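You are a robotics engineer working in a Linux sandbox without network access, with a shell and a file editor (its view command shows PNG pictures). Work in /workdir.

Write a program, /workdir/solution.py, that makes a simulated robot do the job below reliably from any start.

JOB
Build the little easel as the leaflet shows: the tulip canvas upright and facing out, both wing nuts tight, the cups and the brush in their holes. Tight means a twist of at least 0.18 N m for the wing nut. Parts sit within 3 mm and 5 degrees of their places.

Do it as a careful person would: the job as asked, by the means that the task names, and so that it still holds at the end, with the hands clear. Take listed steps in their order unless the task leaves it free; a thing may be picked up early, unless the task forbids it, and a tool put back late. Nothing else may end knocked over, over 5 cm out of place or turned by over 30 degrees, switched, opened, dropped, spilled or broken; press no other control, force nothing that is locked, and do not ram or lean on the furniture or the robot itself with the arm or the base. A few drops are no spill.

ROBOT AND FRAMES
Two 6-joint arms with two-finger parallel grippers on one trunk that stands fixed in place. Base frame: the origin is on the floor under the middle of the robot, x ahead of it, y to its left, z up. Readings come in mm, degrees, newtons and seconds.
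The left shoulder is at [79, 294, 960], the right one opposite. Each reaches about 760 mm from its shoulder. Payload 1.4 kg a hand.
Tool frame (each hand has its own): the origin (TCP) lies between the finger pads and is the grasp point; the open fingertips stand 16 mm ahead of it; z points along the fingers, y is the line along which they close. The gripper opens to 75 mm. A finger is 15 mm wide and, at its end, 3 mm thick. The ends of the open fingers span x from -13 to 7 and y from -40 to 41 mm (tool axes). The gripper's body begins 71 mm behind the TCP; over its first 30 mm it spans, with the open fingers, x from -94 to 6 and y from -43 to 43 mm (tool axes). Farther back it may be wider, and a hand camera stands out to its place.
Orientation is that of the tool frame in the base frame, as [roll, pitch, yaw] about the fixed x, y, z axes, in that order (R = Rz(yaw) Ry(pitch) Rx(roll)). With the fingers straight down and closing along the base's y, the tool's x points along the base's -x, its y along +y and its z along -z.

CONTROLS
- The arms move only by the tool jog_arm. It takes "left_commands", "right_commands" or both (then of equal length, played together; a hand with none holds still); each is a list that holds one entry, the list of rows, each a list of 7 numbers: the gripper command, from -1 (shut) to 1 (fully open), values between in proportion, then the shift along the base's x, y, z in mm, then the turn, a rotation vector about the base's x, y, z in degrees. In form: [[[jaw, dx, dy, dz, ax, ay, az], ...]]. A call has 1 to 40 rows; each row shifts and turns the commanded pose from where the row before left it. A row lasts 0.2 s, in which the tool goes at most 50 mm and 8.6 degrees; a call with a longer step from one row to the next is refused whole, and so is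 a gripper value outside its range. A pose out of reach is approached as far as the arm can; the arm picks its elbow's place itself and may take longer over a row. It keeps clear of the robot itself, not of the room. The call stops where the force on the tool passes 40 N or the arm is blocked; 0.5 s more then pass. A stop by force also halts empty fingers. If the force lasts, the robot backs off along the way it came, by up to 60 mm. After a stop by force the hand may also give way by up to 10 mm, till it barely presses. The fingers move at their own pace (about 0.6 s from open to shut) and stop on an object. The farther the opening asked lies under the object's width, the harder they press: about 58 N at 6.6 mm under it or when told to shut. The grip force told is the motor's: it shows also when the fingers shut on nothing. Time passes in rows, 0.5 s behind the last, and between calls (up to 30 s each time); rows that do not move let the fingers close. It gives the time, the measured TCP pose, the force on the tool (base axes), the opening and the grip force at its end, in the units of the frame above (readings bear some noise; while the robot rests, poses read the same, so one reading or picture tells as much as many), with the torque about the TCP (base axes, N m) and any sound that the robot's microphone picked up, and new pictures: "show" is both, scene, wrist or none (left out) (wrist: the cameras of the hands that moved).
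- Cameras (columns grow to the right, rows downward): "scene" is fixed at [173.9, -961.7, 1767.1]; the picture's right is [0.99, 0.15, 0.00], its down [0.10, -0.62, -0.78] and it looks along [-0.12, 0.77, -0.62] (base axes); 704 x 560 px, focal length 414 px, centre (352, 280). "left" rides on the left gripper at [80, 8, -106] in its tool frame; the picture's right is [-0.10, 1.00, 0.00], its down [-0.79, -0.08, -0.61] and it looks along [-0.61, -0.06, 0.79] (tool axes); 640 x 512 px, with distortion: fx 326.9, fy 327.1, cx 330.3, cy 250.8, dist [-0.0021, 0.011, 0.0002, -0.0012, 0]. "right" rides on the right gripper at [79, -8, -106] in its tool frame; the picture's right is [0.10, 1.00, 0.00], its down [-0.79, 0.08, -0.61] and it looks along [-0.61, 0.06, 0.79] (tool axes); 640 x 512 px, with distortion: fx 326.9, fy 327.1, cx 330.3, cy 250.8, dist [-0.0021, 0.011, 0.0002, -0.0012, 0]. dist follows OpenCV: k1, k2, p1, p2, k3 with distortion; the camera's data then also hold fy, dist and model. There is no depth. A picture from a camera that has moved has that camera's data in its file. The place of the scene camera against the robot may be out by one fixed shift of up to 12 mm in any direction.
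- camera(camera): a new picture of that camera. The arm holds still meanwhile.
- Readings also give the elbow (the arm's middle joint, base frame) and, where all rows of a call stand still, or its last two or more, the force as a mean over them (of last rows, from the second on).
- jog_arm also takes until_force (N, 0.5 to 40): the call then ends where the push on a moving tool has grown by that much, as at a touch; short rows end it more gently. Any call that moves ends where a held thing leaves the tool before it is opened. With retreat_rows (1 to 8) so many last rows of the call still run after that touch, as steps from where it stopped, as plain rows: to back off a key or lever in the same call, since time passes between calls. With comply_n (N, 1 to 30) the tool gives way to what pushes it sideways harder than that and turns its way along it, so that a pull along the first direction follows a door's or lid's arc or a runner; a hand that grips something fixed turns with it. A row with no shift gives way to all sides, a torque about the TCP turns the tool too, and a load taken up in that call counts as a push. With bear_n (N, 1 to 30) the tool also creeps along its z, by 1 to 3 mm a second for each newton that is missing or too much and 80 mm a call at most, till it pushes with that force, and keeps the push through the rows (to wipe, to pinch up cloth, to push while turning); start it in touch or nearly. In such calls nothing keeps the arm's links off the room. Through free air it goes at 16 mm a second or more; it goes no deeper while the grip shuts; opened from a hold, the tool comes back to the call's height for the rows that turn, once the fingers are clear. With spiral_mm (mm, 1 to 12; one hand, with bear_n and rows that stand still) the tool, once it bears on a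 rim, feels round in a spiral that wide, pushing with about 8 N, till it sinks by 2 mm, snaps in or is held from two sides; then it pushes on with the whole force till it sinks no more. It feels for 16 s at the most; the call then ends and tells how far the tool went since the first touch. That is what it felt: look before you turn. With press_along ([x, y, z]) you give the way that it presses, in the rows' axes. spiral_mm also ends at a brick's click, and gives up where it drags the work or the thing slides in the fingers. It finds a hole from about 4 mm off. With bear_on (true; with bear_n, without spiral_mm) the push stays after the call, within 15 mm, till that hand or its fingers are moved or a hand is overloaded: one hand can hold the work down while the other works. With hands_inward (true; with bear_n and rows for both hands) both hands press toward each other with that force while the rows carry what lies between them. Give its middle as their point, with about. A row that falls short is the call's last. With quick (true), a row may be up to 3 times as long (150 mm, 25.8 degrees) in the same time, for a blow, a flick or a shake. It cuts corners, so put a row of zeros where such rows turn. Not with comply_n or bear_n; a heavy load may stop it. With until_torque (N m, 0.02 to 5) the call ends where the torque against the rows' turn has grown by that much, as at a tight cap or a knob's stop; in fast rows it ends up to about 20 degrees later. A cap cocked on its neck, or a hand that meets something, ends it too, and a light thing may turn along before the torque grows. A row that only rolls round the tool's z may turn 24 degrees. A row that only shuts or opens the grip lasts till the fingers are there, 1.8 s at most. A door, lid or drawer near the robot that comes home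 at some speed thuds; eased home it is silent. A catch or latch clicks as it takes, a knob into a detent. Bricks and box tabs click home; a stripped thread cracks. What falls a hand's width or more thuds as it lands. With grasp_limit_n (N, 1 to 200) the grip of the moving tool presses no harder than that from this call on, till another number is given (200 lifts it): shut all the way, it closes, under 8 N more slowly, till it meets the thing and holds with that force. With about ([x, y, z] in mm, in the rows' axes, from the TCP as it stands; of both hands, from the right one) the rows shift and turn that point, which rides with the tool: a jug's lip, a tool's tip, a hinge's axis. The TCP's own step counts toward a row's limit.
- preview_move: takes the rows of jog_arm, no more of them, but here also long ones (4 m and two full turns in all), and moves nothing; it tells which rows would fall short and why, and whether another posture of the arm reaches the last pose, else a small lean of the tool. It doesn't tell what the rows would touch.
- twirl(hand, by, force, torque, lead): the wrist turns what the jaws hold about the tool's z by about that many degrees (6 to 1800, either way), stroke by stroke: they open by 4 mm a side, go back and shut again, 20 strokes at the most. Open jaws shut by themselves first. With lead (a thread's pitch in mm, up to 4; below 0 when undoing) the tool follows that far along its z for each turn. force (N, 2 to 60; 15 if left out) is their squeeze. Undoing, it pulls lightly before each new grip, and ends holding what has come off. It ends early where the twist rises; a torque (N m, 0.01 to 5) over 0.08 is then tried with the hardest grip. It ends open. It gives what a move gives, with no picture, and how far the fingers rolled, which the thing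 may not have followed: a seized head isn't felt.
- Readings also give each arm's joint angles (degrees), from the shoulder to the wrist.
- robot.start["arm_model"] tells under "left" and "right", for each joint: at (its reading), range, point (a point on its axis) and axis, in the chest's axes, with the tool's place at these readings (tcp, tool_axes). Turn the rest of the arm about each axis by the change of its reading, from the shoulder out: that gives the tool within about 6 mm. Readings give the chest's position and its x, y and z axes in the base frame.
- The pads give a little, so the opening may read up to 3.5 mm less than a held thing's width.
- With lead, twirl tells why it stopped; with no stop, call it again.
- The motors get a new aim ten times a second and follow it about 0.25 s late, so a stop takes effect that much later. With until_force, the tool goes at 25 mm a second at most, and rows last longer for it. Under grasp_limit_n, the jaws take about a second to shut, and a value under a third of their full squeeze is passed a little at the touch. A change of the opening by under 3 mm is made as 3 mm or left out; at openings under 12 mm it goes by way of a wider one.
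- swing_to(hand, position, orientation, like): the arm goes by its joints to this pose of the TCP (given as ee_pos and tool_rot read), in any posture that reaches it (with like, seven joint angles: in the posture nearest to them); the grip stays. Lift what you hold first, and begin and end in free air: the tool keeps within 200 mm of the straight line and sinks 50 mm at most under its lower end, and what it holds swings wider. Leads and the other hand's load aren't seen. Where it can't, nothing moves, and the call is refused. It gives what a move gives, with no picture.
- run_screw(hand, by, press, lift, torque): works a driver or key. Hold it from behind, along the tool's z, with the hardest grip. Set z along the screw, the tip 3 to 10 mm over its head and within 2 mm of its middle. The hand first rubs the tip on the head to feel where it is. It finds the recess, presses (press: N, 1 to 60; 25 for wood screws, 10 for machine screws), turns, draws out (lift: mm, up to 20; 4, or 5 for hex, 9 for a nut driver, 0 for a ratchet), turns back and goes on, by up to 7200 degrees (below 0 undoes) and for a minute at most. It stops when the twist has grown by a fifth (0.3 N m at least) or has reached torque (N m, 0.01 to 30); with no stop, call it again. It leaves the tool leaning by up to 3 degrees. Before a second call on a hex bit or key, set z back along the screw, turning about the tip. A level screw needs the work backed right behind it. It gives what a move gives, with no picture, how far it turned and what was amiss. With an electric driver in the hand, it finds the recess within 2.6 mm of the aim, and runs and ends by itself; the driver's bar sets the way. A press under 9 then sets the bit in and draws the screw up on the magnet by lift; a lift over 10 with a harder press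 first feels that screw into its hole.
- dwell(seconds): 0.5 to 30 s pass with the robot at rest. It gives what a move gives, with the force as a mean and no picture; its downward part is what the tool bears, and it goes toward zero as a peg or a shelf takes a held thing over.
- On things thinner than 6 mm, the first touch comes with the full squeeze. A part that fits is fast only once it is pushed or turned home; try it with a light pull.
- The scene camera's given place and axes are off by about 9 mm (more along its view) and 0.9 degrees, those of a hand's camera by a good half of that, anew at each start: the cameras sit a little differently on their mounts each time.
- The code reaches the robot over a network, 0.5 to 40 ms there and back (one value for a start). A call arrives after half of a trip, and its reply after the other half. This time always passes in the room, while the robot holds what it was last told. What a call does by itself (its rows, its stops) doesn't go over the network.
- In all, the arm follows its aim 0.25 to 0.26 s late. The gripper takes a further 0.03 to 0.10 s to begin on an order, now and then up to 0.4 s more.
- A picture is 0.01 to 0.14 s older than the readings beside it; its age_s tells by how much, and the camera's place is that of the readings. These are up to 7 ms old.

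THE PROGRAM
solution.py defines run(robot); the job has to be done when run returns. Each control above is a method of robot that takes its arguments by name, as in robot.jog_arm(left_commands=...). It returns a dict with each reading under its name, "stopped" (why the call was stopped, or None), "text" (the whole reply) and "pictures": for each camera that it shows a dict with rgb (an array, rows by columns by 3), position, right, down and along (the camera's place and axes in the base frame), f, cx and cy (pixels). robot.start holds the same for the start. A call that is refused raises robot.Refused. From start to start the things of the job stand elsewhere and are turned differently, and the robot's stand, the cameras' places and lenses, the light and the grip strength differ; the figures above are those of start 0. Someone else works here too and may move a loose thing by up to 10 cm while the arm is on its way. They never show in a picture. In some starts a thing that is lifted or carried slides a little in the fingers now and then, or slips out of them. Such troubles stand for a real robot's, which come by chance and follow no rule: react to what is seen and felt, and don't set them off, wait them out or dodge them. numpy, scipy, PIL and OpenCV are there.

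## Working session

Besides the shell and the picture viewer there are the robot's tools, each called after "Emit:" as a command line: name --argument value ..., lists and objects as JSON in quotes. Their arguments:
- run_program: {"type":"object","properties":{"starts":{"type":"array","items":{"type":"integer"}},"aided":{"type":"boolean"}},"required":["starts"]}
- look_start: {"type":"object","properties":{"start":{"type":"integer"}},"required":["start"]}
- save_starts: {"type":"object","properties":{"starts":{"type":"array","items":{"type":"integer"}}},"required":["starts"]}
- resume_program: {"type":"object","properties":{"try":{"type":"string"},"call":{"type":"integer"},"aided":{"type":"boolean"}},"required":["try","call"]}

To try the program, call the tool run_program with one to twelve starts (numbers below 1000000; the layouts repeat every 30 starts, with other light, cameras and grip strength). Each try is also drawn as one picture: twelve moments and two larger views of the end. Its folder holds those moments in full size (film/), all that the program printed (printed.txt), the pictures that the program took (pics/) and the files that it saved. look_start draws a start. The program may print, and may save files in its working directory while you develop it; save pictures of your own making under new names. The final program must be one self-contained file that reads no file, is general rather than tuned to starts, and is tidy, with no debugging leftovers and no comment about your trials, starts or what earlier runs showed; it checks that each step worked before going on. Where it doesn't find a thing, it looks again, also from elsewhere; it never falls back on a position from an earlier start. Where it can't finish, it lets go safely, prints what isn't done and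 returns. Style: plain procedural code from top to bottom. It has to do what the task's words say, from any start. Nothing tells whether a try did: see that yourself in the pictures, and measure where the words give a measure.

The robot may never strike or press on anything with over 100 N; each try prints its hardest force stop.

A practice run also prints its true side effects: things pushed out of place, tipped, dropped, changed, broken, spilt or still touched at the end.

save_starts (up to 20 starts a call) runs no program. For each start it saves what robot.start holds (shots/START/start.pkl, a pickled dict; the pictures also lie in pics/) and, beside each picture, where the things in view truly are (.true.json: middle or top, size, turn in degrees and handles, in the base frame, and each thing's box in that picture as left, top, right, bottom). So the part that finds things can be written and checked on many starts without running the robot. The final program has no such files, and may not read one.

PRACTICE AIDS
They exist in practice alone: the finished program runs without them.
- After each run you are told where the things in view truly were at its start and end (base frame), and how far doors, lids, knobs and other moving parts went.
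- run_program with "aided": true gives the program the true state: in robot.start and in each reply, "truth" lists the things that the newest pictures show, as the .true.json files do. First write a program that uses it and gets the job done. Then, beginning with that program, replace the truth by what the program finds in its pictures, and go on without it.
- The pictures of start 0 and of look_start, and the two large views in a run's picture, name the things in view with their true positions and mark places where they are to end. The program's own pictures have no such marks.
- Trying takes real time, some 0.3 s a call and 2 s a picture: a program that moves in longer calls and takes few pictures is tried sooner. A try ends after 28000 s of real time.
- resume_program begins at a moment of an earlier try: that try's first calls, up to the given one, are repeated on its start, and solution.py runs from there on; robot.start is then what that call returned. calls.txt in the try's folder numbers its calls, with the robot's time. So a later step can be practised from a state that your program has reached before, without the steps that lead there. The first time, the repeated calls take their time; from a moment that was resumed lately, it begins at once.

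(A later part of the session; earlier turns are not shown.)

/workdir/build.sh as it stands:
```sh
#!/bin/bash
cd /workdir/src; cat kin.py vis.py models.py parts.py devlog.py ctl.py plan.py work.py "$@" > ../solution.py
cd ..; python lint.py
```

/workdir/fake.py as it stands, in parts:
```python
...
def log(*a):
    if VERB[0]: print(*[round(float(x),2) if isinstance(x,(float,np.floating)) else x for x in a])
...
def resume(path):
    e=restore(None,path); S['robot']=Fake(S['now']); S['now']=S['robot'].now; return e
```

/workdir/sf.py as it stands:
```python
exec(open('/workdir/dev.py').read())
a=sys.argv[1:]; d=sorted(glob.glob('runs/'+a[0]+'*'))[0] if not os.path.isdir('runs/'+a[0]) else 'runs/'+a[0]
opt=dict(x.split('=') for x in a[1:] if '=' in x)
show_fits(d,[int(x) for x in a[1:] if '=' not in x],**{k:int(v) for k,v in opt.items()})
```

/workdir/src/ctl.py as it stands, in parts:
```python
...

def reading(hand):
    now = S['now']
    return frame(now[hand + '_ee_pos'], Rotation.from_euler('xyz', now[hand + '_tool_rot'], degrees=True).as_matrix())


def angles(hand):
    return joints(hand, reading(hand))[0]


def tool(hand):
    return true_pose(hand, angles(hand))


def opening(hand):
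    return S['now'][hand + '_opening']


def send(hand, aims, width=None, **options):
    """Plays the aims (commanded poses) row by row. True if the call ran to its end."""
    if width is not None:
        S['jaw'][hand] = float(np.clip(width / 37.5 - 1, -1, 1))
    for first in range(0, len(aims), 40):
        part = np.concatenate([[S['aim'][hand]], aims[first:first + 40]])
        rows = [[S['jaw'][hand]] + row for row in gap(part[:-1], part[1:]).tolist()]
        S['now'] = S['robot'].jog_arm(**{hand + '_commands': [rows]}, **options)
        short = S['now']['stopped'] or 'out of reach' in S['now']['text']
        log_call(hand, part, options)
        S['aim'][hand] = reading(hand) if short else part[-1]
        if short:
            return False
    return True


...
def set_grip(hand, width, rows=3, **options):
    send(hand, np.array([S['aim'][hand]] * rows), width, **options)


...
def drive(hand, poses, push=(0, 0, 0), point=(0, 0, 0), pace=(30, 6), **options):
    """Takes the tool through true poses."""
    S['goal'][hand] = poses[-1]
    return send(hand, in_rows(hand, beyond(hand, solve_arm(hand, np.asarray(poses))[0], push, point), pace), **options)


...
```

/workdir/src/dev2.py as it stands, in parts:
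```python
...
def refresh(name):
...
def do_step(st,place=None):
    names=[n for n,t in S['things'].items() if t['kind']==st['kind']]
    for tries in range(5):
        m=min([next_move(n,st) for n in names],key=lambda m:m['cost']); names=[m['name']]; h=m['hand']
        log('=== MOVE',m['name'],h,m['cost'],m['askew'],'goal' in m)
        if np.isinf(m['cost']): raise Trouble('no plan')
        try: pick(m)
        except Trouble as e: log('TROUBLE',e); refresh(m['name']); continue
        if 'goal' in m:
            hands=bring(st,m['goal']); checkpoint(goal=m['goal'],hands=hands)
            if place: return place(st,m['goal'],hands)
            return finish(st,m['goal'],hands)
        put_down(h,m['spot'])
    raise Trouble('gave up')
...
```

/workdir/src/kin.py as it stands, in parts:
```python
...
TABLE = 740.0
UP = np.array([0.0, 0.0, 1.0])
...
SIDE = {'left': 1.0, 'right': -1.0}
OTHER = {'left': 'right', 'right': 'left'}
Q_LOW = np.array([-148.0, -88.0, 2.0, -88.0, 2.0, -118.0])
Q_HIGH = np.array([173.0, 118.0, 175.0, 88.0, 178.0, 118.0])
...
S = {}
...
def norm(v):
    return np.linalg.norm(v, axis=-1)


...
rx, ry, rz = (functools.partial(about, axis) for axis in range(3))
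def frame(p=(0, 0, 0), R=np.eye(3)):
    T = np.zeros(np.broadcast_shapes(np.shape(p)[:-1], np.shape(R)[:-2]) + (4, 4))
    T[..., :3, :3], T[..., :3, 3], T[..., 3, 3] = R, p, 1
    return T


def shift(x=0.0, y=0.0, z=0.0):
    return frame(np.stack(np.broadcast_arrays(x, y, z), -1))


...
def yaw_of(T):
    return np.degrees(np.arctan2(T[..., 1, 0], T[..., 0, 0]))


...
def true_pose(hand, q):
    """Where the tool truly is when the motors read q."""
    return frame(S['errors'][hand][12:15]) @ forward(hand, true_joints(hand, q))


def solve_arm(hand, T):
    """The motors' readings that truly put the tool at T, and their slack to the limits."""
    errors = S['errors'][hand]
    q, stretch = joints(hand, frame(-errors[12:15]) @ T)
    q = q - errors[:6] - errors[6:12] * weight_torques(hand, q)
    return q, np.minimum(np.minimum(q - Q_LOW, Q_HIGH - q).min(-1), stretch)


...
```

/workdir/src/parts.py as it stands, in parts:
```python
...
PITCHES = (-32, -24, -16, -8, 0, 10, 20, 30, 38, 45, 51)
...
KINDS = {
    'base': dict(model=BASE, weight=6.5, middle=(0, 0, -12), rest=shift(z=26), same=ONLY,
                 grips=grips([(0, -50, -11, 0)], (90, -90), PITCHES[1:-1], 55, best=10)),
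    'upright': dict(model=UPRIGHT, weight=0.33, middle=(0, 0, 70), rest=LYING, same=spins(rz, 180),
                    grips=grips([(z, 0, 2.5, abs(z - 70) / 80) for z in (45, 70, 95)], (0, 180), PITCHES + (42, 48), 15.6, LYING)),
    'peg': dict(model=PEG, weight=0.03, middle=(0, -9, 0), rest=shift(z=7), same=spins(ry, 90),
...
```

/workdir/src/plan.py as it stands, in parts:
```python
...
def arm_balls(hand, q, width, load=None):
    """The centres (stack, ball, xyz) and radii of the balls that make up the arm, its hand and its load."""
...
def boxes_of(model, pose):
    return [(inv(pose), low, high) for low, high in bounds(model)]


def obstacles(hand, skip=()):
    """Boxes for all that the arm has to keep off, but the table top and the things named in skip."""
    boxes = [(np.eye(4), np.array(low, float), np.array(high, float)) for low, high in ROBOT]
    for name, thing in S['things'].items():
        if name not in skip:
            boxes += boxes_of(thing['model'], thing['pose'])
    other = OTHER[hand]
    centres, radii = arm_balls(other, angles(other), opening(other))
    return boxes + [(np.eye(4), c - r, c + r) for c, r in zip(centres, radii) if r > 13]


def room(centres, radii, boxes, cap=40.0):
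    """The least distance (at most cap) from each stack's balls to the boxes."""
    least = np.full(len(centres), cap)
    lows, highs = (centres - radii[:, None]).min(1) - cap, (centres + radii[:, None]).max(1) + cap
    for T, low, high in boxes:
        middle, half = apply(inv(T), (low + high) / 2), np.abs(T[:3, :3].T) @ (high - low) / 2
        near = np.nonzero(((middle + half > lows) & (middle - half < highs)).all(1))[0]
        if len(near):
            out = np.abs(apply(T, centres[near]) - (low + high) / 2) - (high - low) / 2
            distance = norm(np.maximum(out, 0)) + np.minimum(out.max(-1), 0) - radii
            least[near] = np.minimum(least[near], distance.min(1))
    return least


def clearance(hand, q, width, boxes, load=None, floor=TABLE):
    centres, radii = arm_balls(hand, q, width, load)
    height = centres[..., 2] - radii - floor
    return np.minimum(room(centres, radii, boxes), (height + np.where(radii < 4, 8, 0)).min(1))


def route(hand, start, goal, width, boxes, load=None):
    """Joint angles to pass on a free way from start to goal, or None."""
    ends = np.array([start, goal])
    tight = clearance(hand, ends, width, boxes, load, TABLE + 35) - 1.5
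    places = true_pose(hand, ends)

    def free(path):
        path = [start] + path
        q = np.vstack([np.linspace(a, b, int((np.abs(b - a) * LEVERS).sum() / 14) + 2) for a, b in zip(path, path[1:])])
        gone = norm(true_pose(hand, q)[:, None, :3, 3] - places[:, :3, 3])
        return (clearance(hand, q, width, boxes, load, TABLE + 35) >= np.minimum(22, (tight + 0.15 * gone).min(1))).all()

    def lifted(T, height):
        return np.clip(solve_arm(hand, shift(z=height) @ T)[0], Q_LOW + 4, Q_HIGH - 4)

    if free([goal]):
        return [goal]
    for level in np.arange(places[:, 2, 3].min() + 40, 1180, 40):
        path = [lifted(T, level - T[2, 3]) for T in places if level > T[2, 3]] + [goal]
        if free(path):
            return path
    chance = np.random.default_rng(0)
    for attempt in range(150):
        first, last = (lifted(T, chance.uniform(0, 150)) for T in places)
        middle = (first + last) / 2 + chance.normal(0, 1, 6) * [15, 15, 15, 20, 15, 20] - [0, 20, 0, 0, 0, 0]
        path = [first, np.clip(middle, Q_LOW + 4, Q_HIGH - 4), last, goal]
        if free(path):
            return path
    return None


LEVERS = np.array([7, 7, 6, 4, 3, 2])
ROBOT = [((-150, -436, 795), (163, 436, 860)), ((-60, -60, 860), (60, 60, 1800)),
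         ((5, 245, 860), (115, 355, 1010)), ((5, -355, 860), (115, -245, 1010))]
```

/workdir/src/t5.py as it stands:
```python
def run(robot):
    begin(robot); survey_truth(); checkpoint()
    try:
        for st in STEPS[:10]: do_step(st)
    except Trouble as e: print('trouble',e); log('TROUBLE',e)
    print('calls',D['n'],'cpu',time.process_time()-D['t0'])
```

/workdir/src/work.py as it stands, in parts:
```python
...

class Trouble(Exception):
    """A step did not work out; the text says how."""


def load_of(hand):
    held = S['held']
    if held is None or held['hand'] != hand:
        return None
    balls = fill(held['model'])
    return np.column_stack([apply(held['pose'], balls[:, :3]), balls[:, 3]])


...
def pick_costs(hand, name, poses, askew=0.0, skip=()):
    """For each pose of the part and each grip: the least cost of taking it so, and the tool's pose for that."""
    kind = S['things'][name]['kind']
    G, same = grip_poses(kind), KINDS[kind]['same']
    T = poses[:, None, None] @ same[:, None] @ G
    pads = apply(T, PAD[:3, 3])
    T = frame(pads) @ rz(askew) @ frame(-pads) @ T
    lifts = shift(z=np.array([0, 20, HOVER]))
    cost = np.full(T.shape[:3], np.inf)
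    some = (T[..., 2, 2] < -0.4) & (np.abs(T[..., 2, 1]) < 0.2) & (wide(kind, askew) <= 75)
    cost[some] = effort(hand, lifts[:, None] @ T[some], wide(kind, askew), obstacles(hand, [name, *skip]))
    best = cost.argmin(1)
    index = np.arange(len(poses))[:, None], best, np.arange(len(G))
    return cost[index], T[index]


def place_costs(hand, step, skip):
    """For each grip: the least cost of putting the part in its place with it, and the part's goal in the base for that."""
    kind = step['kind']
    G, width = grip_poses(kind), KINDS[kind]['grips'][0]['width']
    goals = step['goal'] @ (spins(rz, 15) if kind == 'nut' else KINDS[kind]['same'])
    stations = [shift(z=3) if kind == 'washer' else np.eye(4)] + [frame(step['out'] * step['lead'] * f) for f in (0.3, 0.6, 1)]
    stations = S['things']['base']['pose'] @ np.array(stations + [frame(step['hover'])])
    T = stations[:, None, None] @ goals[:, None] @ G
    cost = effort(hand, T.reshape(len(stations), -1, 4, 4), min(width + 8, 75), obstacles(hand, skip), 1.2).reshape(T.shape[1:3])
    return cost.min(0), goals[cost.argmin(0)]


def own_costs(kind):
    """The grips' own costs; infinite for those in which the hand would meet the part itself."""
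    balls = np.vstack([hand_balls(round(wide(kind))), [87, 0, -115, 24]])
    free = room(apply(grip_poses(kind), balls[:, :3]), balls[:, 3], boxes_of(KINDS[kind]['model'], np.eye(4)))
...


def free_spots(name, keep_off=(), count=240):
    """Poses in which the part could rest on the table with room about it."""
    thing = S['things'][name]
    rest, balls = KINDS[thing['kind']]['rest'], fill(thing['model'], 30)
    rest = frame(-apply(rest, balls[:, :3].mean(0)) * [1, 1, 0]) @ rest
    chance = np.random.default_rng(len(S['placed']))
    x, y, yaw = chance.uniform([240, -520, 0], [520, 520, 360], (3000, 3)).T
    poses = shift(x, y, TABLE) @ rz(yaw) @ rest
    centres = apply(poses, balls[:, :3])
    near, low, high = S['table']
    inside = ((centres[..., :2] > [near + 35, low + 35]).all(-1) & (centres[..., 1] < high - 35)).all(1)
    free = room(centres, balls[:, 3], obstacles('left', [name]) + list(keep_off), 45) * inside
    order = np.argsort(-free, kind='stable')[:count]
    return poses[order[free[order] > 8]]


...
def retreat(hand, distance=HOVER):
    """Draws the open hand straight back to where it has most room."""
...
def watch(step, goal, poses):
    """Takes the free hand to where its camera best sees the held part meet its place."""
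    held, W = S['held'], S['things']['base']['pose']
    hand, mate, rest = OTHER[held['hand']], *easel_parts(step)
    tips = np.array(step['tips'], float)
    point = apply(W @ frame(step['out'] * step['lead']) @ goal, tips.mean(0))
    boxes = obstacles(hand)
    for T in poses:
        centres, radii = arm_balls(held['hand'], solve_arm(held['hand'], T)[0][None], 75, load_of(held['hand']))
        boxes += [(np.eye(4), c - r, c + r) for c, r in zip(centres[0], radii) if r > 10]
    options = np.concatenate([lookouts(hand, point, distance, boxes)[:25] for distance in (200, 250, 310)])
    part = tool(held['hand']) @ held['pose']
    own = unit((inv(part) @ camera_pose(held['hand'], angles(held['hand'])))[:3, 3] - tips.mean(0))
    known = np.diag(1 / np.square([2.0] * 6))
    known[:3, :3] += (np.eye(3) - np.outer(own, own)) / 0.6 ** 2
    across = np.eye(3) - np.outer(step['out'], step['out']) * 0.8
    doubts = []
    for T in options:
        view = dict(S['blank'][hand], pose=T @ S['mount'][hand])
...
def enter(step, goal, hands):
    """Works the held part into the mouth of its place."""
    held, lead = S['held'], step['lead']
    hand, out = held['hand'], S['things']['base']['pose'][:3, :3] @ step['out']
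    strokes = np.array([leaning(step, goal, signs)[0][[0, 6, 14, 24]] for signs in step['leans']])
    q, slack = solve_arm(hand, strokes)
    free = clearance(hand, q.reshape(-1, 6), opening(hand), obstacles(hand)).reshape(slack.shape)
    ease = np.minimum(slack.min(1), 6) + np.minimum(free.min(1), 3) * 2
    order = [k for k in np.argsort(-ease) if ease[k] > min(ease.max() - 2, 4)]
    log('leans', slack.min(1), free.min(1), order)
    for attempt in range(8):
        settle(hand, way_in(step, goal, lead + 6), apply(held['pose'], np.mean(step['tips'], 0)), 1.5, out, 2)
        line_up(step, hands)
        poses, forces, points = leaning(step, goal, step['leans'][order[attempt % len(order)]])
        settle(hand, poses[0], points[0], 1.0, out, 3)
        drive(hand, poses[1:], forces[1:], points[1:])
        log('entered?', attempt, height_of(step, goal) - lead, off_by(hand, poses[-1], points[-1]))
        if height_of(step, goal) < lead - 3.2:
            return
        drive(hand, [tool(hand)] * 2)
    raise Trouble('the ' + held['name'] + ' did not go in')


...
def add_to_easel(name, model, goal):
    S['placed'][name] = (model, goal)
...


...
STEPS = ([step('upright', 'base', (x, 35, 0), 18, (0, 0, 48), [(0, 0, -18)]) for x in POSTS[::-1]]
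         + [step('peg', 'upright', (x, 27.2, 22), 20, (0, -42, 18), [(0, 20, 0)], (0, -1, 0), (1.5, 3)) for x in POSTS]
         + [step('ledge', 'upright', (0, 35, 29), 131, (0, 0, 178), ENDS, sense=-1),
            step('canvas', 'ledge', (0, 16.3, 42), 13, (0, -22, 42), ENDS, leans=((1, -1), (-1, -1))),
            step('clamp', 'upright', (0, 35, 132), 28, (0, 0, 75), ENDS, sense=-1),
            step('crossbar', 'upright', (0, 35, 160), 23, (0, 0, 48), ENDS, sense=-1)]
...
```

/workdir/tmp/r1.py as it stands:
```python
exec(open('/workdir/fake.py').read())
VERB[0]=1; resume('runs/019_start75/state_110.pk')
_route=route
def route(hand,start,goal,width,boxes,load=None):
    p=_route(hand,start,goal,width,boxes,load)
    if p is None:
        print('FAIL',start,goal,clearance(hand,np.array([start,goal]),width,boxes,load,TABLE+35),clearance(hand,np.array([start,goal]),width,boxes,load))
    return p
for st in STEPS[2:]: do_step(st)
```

```bash
cd /workdir; python - <<'EOF'
s=open('src/plan.py').read()
a=s.index('def route'); b=s.index('LEVERS =')
s=s[:a]+'''def route(hand, start, goal, width, boxes, load=None):
    """Joint angles to pass on a free way from start to goal, or None. The room asked for grows away from both ends."""
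    ends = np.array([start, goal])
    tight = np.minimum(clearance(hand, ends, width, boxes, load, TABLE + 35) - 1.5, 3)
    places = true_pose(hand, ends)
    chance = np.random.default_rng(0)

    def free(path, most):
        q = np.vstack([np.linspace(a, b, int((np.abs(b - a) * LEVERS).sum() / 14) + 2) for a, b in zip([start] + path, path)])
        gone = norm(true_pose(hand, q)[:, None, :3, 3] - places[:, :3, 3])
        needed = np.minimum(most, (tight + np.where(tight < 0, 0.15, most / 150) * gone).min(1))
        return all((clearance(hand, q[some], width, boxes, load, TABLE + 35) >= needed[some]).all()
                   for some in (slice(None, None, 7), slice(None)))

    def beside(T, offset):
        return np.clip(solve_arm(hand, frame(offset) @ T)[0], Q_LOW + 4, Q_HIGH - 4)

    def ways():
        yield [goal]
        for level in np.arange(places[:, 2, 3].min() + 40, 1180, 40):
            yield [beside(T, UP * (level - T[2, 3])) for T in places if level > T[2, 3]] + [goal]
        for attempt in range(300):
            first, last = (beside(T, chance.uniform([-80, -60, 0], [30, 60, 150]) * chance.uniform(0.2, 1)) for T in places)
            middle = (first + last) / 2 + chance.normal(0, 1, 6) * [15, 15, 15, 20, 15, 20] - [0, 20, 0, 0, 0, 0]
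            yield [first, np.clip(middle, Q_LOW + 4, Q_HIGH - 4), last, goal]

    return next((path for most in (22, 12, 6) for path in ways() if free(path, most)), None)


'''+s[b:]
open('src/plan.py','w').write(s)

s=open('src/work.py').read()
a=s.index('class Trouble'); b=s.index('def load_of')
s=s[:a]+s[b:]
open('src/work.py','w').write(s)
s=open('src/ctl.py').read()
s=s.replace('''def reading(hand):''','''class Trouble(Exception):
    """A step did not work out; the text says how."""


def reading(hand):''')
s=s.replace('''        if short:
            return False
    return True
''','''        check_hold(hand)
        if short:
            return False
    return True


def check_hold(hand):
    """Notes a part that has slipped out of the fingers as lying somewhere below them."""
    held = S['held']
    if held and held['hand'] == hand and (opening(hand) < held['width'] - 4 or 'left the tool' in str(S['now']['stopped'])):
        pose = tool(hand) @ held['pose']
        S['things'][held['name']] = new_thing(held['kind'], shift(*pose[:2, 3], TABLE) @ rz(yaw_of(pose)) @ KINDS[held['kind']]['rest'])
        S['held'], S['goal'][hand] = None, tool(hand)
        raise Trouble('the ' + held['name'] + ' slipped out of the fingers')


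def new_thing(kind, pose):
    return {'kind': kind, 'model': KINDS[kind]['model'], 'pose': pose}
''')
open('src/ctl.py','w').write(s)
s=open('src/work.py').read()
s=s.replace('''    held = S['held']
    set_grip(hand, min(held['width'] + 10, 75))
    S['held'] = None
    return held''','''    held, S['held'] = S['held'], None
    drive(hand, [S['goal'][hand]] * 3, width=min(held['width'] + 10, 75))
    return held''')
open('src/work.py','w').write(s)
s=open('src/dev2.py').read()
s=s.replace("except Trouble as e: log('TROUBLE',e); refresh(m['name']); continue","except Trouble as e: log('TROUBLE',e); set_grip(h,75); retreat(h); refresh(m['name']); continue")
open('src/dev2.py','w').write(s)
EOF
time python tmp/r1.py 2>&1 | grep -v "settle\|pushed\|eased\|home?\|gripped\|entered" | tail -50; ./build.sh dev2.py t5.py
```

```text
=== MOVE peg 1 right 7.95 0.0 False
=== MOVE peg 1 right 3.59 0.0 True
watch 15 [0.85 0.89] [359.75 306.11 869.31]
leans [ 7.12 18.7   9.56 -1.05] [17.86 13.34 13.34 17.85] [np.int64(0), np.int64(1), np.int64(2), np.int64(3)]
=== MOVE peg 2 left 9.53 0.0 False
=== MOVE peg 2 left 7.41 0.0 False
=== MOVE peg 2 left 2.84 0.0 True
watch 29 [0.83 0.92] [338.14 -60.38 850.87]
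leans [54.7  45.83 41.95 50.58] [12.73 13.59 13.58 12.73] [np.int64(0), np.int64(1), np.int64(2), np.int64(3)]
=== MOVE ledge right 3.85 0.0 True
watch 52 [0.7  1.02] [ 444.63  174.   1037.78]
leans [18.59 38.03 32.04  7.92] [15.95 17.64 12.81 15.27] [np.int64(0), np.int64(1), np.int64(2), np.int64(3)]
=== MOVE canvas left 1.67 0.0 True
watch 50 [0.77 0.89] [368.35 -10.49 926.38]
leans [33.9  38.56] [15.79 19.03] [np.int64(0), np.int64(1)]
=== MOVE clamp left 1.89 0.0 True
watch 50 [0.88 1.16] [ 349.73   59.88 1055.63]
leans [12.69 32.16 33.37 18.1 ] [33.87 28.31 28.37 34.57] [np.int64(0), np.int64(1), np.int64(2), np.int64(3)]
=== MOVE crossbar right 7.23 0.0 False
=== MOVE crossbar right 6.53 0.0 False
=== MOVE crossbar right 6.12 0.0 True
watch 61 [0.99 1.26] [ 408.69  169.46 1048.72]
leans [ 3.94 19.57 13.82 -6.4 ] [26.8  26.82 25.87 25.85] [np.int64(1), np.int64(2), np.int64(0)]
=== MOVE washer 2 right 7.74 0.0 False
=== MOVE washer 2 right 7.76 0.0 False
=== MOVE washer 2 right 8.08 0.0 False
=== MOVE washer 2 right 8.44 0.0 False
=== MOVE washer 2 right 8.76 0.0 False
Traceback (most recent call last):
  File "/workdir/tmp/r1.py", line 9, in <module>
    for st in STEPS[2:]: do_step(st)
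                         ~~~~~~~^^^^
  File "src/dev2.py", line 62, in do_step
    raise Trouble('gave up')
Trouble: gave up
real	1m5.547s
user	1m2.655s
sys	0m3.088s
```

```bash
cd /workdir; cat > tmp/r2.py <<'EOF'
exec(open('/workdir/fake.py').read())
resume('runs/019_start75/state_110.pk')
for st in STEPS[2:8]:
    n=[n for n,t in S['things'].items() if t['kind']==st['kind']][0]; S['things'].pop(n); add_to_easel(n,KINDS[st['kind']]['model'],st['goal'])
print(S['things']['base']['pose'][:3,3],PITCHES[2:-2])
for h in SIDE:
    for n in('washer 1','washer 2'): print(h,n,S['things'][n]['pose'][:3,3],pick_costs(h,n,S['things'][n]['pose'][None])[0])
    for st in STEPS[8:12]: print(h,st['kind'],st['goal'][:3,3],place_costs(h,st,[])[0])
print(own_costs('washer'))
EOF
python tmp/r2.py
```

```text
[433.87 118.48 766.  ] (-16, -8, 0, 10, 20, 30, 38)
left washer 1 [ 509.28 -136.4   756.  ] [[inf inf inf inf inf inf inf]]
left washer 2 [ 509.36 -181.4   756.  ] [[inf inf inf inf inf inf inf]]
left washer [-55.  35. 175.] [1.54 1.9  3.67 2.38 1.74 1.47 1.35]
left washer [ 55.  35. 175.] [inf inf inf inf inf inf inf]
left nut [-55.  35. 174.] [1.51 1.63 1.81 2.15 4.35 2.06 1.3  1.16 1.11 1.09 1.1 ]
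left nut [ 55.  35. 174.] [2.57  inf  inf  inf  inf  inf  inf  inf  inf  inf 5.8 ]
right washer 1 [ 509.28 -136.4   756.  ] [[ inf  inf 2.15 1.4  1.91 1.76 1.21]]
right washer 2 [ 509.36 -181.4   756.  ] [[3.48 5.02 1.72 1.19 1.02 0.95 0.95]]
right washer [-55.  35. 175.] [inf inf inf inf inf inf inf]
right washer [ 55.  35. 175.] [ inf  inf  inf  inf  inf  inf 1.85]
right nut [-55.  35. 174.] [ inf  inf  inf  inf  inf  inf  inf  inf  inf  inf 1.78]
right nut [ 55.  35. 174.] [4.01  inf  inf  inf  inf  inf  inf  inf 1.47 1.22 1.14]
[0.28 0.13 0.03 0.   0.07 0.24 0.44]
```

```bash
cd /workdir; python - <<'EOF'
s=open('src/plan.py').read()
a=s.index('def obstacles'); b=s.index('def room')
s=s[:a]+'''def scenery(skip=()):
    """Boxes for the robot's stand and for the things on the table, but those named in skip."""
    boxes = [(np.eye(4), np.array(low, float), np.array(high, float)) for low, high in ROBOT]
    return boxes + [box for name, thing in S['things'].items() if name not in skip for box in boxes_of(thing['model'], thing['pose'])]


def arm_boxes(hand, q, width=75, load=None):
    centres, radii = arm_balls(hand, q, width, load)
    return [(np.eye(4), c - r, c + r) for c, r in zip(centres, radii) if r > 10]


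def obstacles(hand):
    """All that an arm has to keep off just now, but the table top."""
    other = OTHER[hand]
    return scenery() + arm_boxes(other, angles(other), opening(other))


'''+s[b:]
open('src/plan.py','w').write(s)
s=open('src/work.py').read()
s=s.replace("obstacles(hand, [name, *skip])","scenery([name, *skip])").replace("obstacles(hand, skip)","scenery(skip)").replace("obstacles('left', [name])","scenery([name])")
s=s.replace('''        centres, radii = arm_balls(held['hand'], solve_arm(held['hand'], T)[0][None], 75, load_of(held['hand']))
        boxes += [(np.eye(4), c - r, c + r) for c, r in zip(centres[0], radii) if r > 10]
''','''        boxes += arm_boxes(held['hand'], solve_arm(held['hand'], T)[0], 75, load_of(held['hand']))
''')
s=s.replace("order = [k for k in","order = [int(k) for k in")
open('src/work.py','w').write(s)
EOF
time python tmp/r1.py 2>&1 | grep "MOVE\|rouble\|Error" | tail -50; ./build.sh dev2.py t5.py
```

```text
=== MOVE peg 1 left 7.38 0.0 False
=== MOVE peg 1 left 2.78 0.0 True
=== MOVE peg 2 left 9.53 0.0 False
=== MOVE peg 2 right 2.64 0.0 True
=== MOVE ledge right 3.85 0.0 True
=== MOVE canvas left 1.67 0.0 True
=== MOVE clamp left 1.89 0.0 True
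=== MOVE crossbar right 6.41 0.0 False
=== MOVE crossbar left 2.07 0.0 True
=== MOVE washer 2 right 7.74 0.0 False
=== MOVE washer 2 left 2.67 0.0 True
=== MOVE washer 1 right 3.5 0.0 True
=== MOVE nut 1 left 6.02 0.0 True
=== MOVE nut 2 right 4.92 0.0 True
=== MOVE cup 1 left 1.31 0.0 True
=== MOVE cup 2 right 1.27 0.0 True
=== MOVE brush right 0.64 0.0 True
real	0m27.712s
user	0m26.955s
sys	0m0.956s
```

Emit:
run_program --starts '[63,74]' --aided true

```text
start 63: the program ran to its end; ended at 484 s after 291 calls; force stops 0; side effects: none; picture: runs/020_start63/film.png
truly, at the start (base frame, mm): easel base middle [443.0, -30.0, 753.0], turned -92.0 degrees; canvas ledge middle [437.0, -279.0, 753.0], turned 79.0 degrees; tulip canvas middle [525.0, 210.0, 790.0], turned -90.0 degrees; canvas clamp middle [593.0, 126.0, 746.0], turned 76.0 degrees; easel crossbar middle [580.0, -169.0, 746.0], turned -71.0 degrees; red paintbrush middle [515.0, -230.0, 809.0], turned -90.0 degrees; easel upright middle [347.0, 257.0, 748.0], turned 94.0 degrees; ledge peg middle [445.0, 149.0, 747.0], turned -40.0 degrees; washer middle [515.0, -285.0, 757.0], turned -90.0 degrees; dipper cup middle [279.0, -216.0, 761.0], turned 87.0 degrees; easel upright middle [249.0, 245.0, 748.0], turned 89.0 degrees; ledge peg middle [596.0, -57.0, 747.0], turned -142.0 degrees; washer middle [515.0, -330.0, 757.0], turned -90.0 degrees; dipper cup middle [350.0, -314.0, 761.0], turned 113.0 degrees; wing nut middle [275.0, -273.0, 748.0], turned 11.0 degrees; wing nut middle [323.0, 77.0, 748.0], turned -180.0 degrees
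truly, at the end (base frame, mm): easel base middle [465.0, -30.0, 753.0], turned -91.0 degrees; canvas ledge middle [465.0, -32.0, 795.0], turned -91.0 degrees; tulip canvas middle [466.0, -30.0, 842.0], turned -91.0 degrees; canvas clamp middle [593.0, 126.0, 746.0], turned 76.0 degrees; easel crossbar middle [580.0, -169.0, 746.0], turned -71.0 degrees; red paintbrush middle [515.0, -230.0, 809.0], turned -90.0 degrees; easel upright middle [499.0, -86.0, 848.0], turned 89.0 degrees; ledge peg middle [464.0, 18.0, 775.0], turned -87.0 degrees; washer middle [515.0, -285.0, 757.0], turned -90.0 degrees; dipper cup middle [279.0, -216.0, 761.0], turned 87.0 degrees; easel upright middle [501.0, 24.0, 848.0], turned 89.0 degrees; ledge peg middle [461.0, -82.0, 775.0], turned -90.0 degrees; washer middle [515.0, -330.0, 757.0], turned -90.0 degrees; dipper cup middle [350.0, -314.0, 761.0], turned 113.0 degrees; wing nut middle [275.0, -273.0, 748.0], turned 11.0 degrees; wing nut middle [323.0, 77.0, 748.0], turned -180.0 degrees
trouble no plan
calls 291 cpu 18.056746246000003

start 74: the program ran to its end; ended at 211 s after 132 calls; force stops 0; side effects: none; picture: runs/020_start74/film.png
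truly, at the start (base frame, mm): easel base middle [451.0, -48.0, 753.0], turned -90.0 degrees; canvas ledge middle [453.0, -332.0, 753.0], turned -90.0 degrees; tulip canvas middle [525.0, 210.0, 790.0], turned -90.0 degrees; canvas clamp middle [445.0, 211.0, 746.0], turned -93.0 degrees; easel crossbar middle [315.0, -281.0, 746.0], turned -85.0 degrees; red paintbrush middle [515.0, -230.0, 809.0], turned -90.0 degrees; easel upright middle [365.0, 224.0, 748.0], turned 94.0 degrees; ledge peg middle [605.0, 94.0, 747.0], turned -128.0 degrees; washer middle [505.0, -286.0, 757.0], turned -97.0 degrees; dipper cup middle [324.0, -128.0, 761.0], turned 56.0 degrees; easel upright middle [269.0, 270.0, 748.0], turned 89.0 degrees; ledge peg middle [224.0, -39.0, 747.0], turned -155.0 degrees; washer middle [515.0, -330.0, 757.0], turned -90.0 degrees; dipper cup middle [431.0, -471.0, 761.0], turned 26.0 degrees; wing nut middle [241.0, 104.0, 748.0], turned 29.0 degrees; wing nut middle [297.0, -16.0, 748.0], turned -62.0 degrees
truly, at the end (base frame, mm): easel base middle [451.0, -48.0, 753.0], turned -90.0 degrees; canvas ledge middle [453.0, -332.0, 753.0], turned -90.0 degrees; tulip canvas middle [525.0, 210.0, 790.0], turned -90.0 degrees; canvas clamp middle [445.0, 211.0, 746.0], turned -93.0 degrees; easel crossbar middle [315.0, -281.0, 746.0], turned -85.0 degrees; red paintbrush middle [515.0, -230.0, 809.0], turned -90.0 degrees; easel upright middle [486.0, 7.0, 848.0], turned 90.0 degrees; washer middle [505.0, -286.0, 757.0], turned -97.0 degrees; dipper cup middle [324.0, -128.0, 761.0], turned 56.0 degrees; easel upright middle [486.0, -103.0, 848.0], turned 90.0 degrees; ledge peg middle [224.0, -39.0, 747.0], turned -155.0 degrees; washer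 middle [515.0, -330.0, 757.0], turned -90.0 degrees; dipper cup middle [431.0, -471.0, 761.0], turned 26.0 degrees
trouble gave up
calls 132 cpu 8.820780853
```

```bash
cd /workdir; cat > lg.sh <<'EOF'
#!/bin/bash
for d in runs/$1*; do echo "## $d"; grep -v "fit \|calibrate\|mount\|settle\|line_up\|leans\|watch\|frame\|eased\|gripped\|'base'" $d/log.txt | cut -c1-${2:-150}; done
EOF
chmod +x lg.sh; ./lg.sh 020
```

```text
## runs/020_start63
[54] === MOVE upright 1 left 1.38 0.0 True
[74] entered? 0 -13.56 [-1.2   1.03 -8.56]
[75] home? -0.38 [-1.16  0.6  -0.38]
[76] pushed 2.5 -0.07 [-2.2  -0.84 -0.07] [-0.1   0.61 -0.12] [-0.7, 1.1, 2.9]
[80]   TRUTH easel upright [54.78 35.93 82.  ] yaw 179.0 tilt 0 [748.0, 949.0]
[81] === MOVE upright 2 left 1.78 0.0 True
[101] entered? 0 -12.71 [ 0.04  1.69 -7.71]
[102] home? -0.24 [ 0.37  1.14 -0.24]
[103] pushed 2.5 -0.4 [-1.11 -0.45 -0.4 ] [ 0.    0.34 -0.02] [0.3, -0.3, 3.1]
[107]   TRUTH easel upright [54.78 35.93 82.  ] yaw 179.0 tilt 0 [748.0, 949.0]
[107]   TRUTH easel upright [-55.26  35.09  82.  ] yaw -180.0 tilt 0 [748.0, 949.0]
[108] === MOVE peg 1 left 2.81 0.0 True
[130] entered? 0 -1.87 [-3.14 -0.33 -2.08]
[138] entered? 1 -3.52 [-1.43  1.19 -2.89]
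[139] home? 12.24 [-12.25   0.05  -6.67]
[140] pushed 1.5 10.62 [-10.65  -0.62  -5.98] [ 1.04  1.39 -0.84] [-4.0, 0.5, 1.0]
[141] pushed 3 3.78 [-3.8  -0.56 -1.61] [ 0.15  0.06 -0.28] [-2.7, -0.3, 1.1]
[145]   TRUTH ledge peg [-48.34   1.79  10.  ] yaw 2.0 tilt 8 [766.0, 785.0]
[146] === MOVE peg 2 right 15.5 45 False
[157] TROUBLE the fingers missed the peg 2
[161] refresh peg 2 True
[161] === MOVE peg 2 right 15.61 45 False
[177] === MOVE peg 2 right 2.55 0.0 True
[197] entered? 0 -3.59 [-1.45 -1.01  1.05]
[198] home? 7.64 [-7.64  0.04 -0.82]
[199] pushed 1.5 5.38 [-5.37  0.43 -0.99] [-0.55  1.34  0.48] [-4.5, -0.4, 2.1]
[200] pushed 3 -0.04 [0.06 0.55 1.64] [0.14 0.28 0.24] [-3.2, 0.7, 1.1]
[204]   TRUTH ledge peg [-48.03   1.16  10.  ] yaw 3.0 tilt 8 [766.0, 785.0]
[204]   TRUTH ledge peg [52.04 -2.09  9.  ] yaw 1.0 tilt 7 [766.0, 785.0]
[205] === MOVE ledge right 7.45 0.0 False
[221] === MOVE ledge right 3.31 0.0 True
[239] entered? 0 -1.05 [0.1  2.03 3.08]
[246] entered? 1 -0.84 [1.11 1.68 3.49]
[254] entered? 2 -16.28 [ -4.32  -5.4  -13.32]
[255] home? -4.38 [-2.07 -3.99 -6.  ]
[256] pushed 2.5 -8.77 [ -2.59  -5.73 -10.71] [-1.99  0.98 -0.14] [4.6, 1.5, -2.0]
[260]   TRUTH canvas ledge [ 0.98  1.02 29.  ] yaw 0.0 tilt 3 [781.0, 810.0]
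[261] === MOVE canvas left 2.12 0.0 True
[284] entered? 0 -12.4 [-4.78  4.36 -8.43]
[285] home? -3.39 [-2.34  4.96 -4.12]
[286] pushed 2.5 -7.32 [-6.26  5.8  -8.64] [ 1.42  1.11 -0.11] [-6.8, 4.4, -1.2]
[290]   TRUTH tulip canvas [ 0. -0. 76.] yaw 0.0 tilt 10 [796.0, 887.0]
[291] === MOVE clamp left inf 0.0 True
[291] TROUBLE no plan
## runs/020_start74
[54] === MOVE upright 2 left 1.43 0.0 True
[72] entered? 0 -14.16 [ 1.46  2.98 -9.16]
[73] home? -0.99 [ 0.51  1.54 -0.99]
[74] pushed 2.5 -1.2 [-0.3   0.85 -1.2 ] [0.03 0.35 0.18] [-1.7, 1.1, 2.3]
[78]   TRUTH easel upright [55. 35. 82.] yaw -180.0 tilt 0 [748.0, 949.0]
[79] === MOVE upright 1 left 1.69 0.0 True
[99] entered? 0 -15.22 [  0.36   2.52 -10.22]
[100] home? -0.56 [ 0.26  1.38 -0.56]
[101] pushed 2.5 -0.77 [-0.22  0.62 -0.77] [-0.14  0.17  0.14] [0.5, 0.4, 3.3]
[105]   TRUTH easel upright [-55.  35.  83.] yaw -180.0 tilt 0 [748.0, 949.0]
[105]   TRUTH easel upright [55. 35. 82.] yaw -180.0 tilt 0 [748.0, 949.0]
[106] === MOVE peg 2 left 6.85 0.0 False
[108] !! left None ["left hand out of reach, approached as far as the arm can: row 20 (row 20: the arm would meet the robot's body; short by 7.0 mm an
[108] TROUBLE the left arm was stopped on its way
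[112] refresh peg 2 True
[112] === MOVE peg 2 left 6.85 0.0 False
[113] !! left None ["left hand out of reach, approached as far as the arm can: row 2 (row 2: the arm would meet the robot's body; short by 3.0 mm and 
[113] TROUBLE the left arm was stopped on its way
[117] refresh peg 2 True
[117] === MOVE peg 2 left 6.85 0.0 False
[118] !! left None ["left hand out of reach, approached as far as the arm can: row 2 (row 2: the arm would meet the robot's body; short by 11.0 mm and
[118] TROUBLE the left arm was stopped on its way
[122] refresh peg 2 True
[122] === MOVE peg 2 left 6.85 0.0 False
[123] !! left None ["left hand out of reach, approached as far as the arm can: row 2 (row 2: the arm would meet the robot's body; short by 8.0 mm and 
[123] TROUBLE the left arm was stopped on its way
[127] refresh peg 2 True
[127] === MOVE peg 2 left 6.85 0.0 False
[128] !! left None ["left hand out of reach, approached as far as the arm can: row 2 (row 2: the arm would meet the robot's body; short by 11.0 mm and
[128] TROUBLE the left arm was stopped on its way
[132] refresh peg 2 True
[132] TROUBLE gave up
```

```bash
cd /workdir; grep "^\[\(12[0-9]\|13[0-9]\|14[0-5]\|19[0-9]\)\]" runs/020_start63/log.txt | cut -c1-160; python sf.py 020_start63 127 128 134 135 145 204 cols=3 size=420 pad=40
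```

```text
[121] watch 25 [0.86 0.96] [ 350.68 -106.56  855.26]
[122]   fit mate n 91 sup 0.7 [ 0.34 -0.05 -0.18  0.06 -0.12  0.07]
[122]   fit peg 1 n 30 sup 1.0 [-0.   -0.52  0.23 -0.48  0.25 -0.01]
[123]   fit mate n 195 sup 0.83 [-0.33 -0.44 -0.63 -0.12  0.07 -0.11]
[123]   fit peg 1 n 82 sup 0.48 [-0.93 -4.24  1.65  2.62  0.6  -0.74]
[123] line_up 2 [-1.97 -3.45  1.12  1.1   0.7  -0.24] [1.3  0.93 0.32 0.61 1.23 1.36]
[123] leans [54.49 46.91 48.07 56.13] [14.4   9.75  9.75 14.38] [0, 1, 2, 3]
[125]   settle [-0.76  1.63  1.87] [-0.77  0.62  0.03]
[126]   fit mate n 31 sup 0.94 [-1.18 -0.11 -0.55 -0.01 -0.13  0.09]
[126]   fit peg 1 n 34 sup 0.74 [-0.07 -1.2  -0.37 -1.16 -0.25 -0.02]
[127]   fit mate n 184 sup 0.81 [-0.69 -1.67 -0.75 -0.15  0.12  0.05]
[127]   fit peg 1 n 76 sup 0.69 [ 1.05  3.8  -0.67 -2.04 -0.01  0.12]
[127] line_up 2 [ 0.38  4.01 -0.78 -1.41 -0.25 -0.59] [0.74 0.79 0.31 0.64 1.29 1.28]
[129]   settle [ 0.38 -0.92  1.47] [ 0.31  0.22 -0.13]
[130] entered? 0 -1.87 [-3.14 -0.33 -2.08]
[133]   settle [ 0.52  2.29 -4.95] [ 0.98  1.15 -2.35]
[134]   fit mate n 36 sup 0.97 [-0.98  0.36  0.04 -0.   -0.13  0.12]
[134]   fit peg 1 n 33 sup 0.76 [ 0.01 -0.74 -0.37 -0.    0.06 -0.01]
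[135]   fit mate n 187 sup 0.83 [-0.52 -1.32 -0.71 -0.15  0.12  0.03]
[135]   fit peg 1 n 80 sup 0.78 [ 0.14  1.48  1.06  3.63 -0.04  0.47]
[135] line_up 2 [-0.96  2.    0.36  2.29  0.16  1.22] [1.08 0.92 0.31 0.63 1.3  1.33]
[137]   settle [ 0.75 -2.39  3.71] [ 0.11  0.42 -0.12]
[138] entered? 1 -3.52 [-1.43  1.19 -2.89]
[139] home? 12.24 [-12.25   0.05  -6.67]
[140] pushed 1.5 10.62 [-10.65  -0.62  -5.98] [ 1.04  1.39 -0.84] [-4.0, 0.5, 1.0]
[141] pushed 3 3.78 [-3.8  -0.56 -1.61] [ 0.15  0.06 -0.28] [-2.7, -0.3, 1.1]
[142] eased 4.55 [-4.6  -1.25 -2.51]
[145]   TRUTH ledge peg [-48.34   1.79  10.  ] yaw 2.0 tilt 8 [766.0, 785.0]
[190]   fit mate n 216 sup 0.8 [ 0.12  4.97 -0.2  -0.39  0.03  0.18]
[190]   fit peg 2 n 83 sup 0.92 [ 1.94 -7.15 -0.15  0.2  -0.3   0.09]
[190] line_up 2 [ 0.01 -8.27 -0.02 -0.38 -0.13 -0.94] [0.74 0.7  0.29 0.56 1.22 1.07]
[190] leans [50.38 41.87 45.48 54.21] [4.7  6.49 6.49 4.7 ] [0, 1, 2, 3]
[191]   settle [-1.43  0.04 -0.95]
[192]   fit mate n 60 sup 0.53 [ 0.23  0.87  1.11  0.03 -0.06  0.41]
[192]   fit peg 2 n 29 sup 0.97 [ 0.36  0.59 -0.34 -0.7  -0.41  0.17]
[193]   fit mate n 207 sup 0.7 [-1.02  3.36  0.41 -0.14 -0.14  0.25]
[193]   fit peg 2 n 83 sup 0.86 [ 0.44  0.64 -0.36 -0.85  0.08 -0.37]
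[193] line_up 2 [ 0.51  0.58 -0.37 -0.75 -0.29 -0.19] [0.62 0.69 0.28 0.58 1.22 1.04]
[196]   settle [-2.    1.31 -2.97] [-0.2   0.62 -2.05] [-0.12  0.17 -1.99]
[197] entered? 0 -3.59 [-1.45 -1.01  1.05]
[198] home? 7.64 [-7.64  0.04 -0.82]
[199] pushed 1.5 5.38 [-5.37  0.43 -0.99] [-0.55  1.34  0.48] [-4.5, -0.4, 2.1]Traceback (most recent call last):
  File "/workdir/sf.py", line 4, in <module>
    show_fits(d,[int(x) for x in a[1:] if '=' not in x],**{k:int(v) for k,v in opt.items()})
    ~~~~~~~~~^^^^^^^^^^^^^^^^^^^^^^^^^^^^^^^^^^^^^^^^^^^^^^^^^^^^^^^^^^^^^^^^^^^^^^^^^^^^^^^
  File "<string>", line 68, in show_fits
KeyError: 128
```

```bash
cd /workdir; python sf.py 020_start63 122 123 126 127 134 135 cols=2 size=520 pad=30; cp tmp/a.png tmp/b.png;  python sf.py 020_start63 145 204 260 290 crop=0 cols=2 size=520
```

```text
(no output)
```

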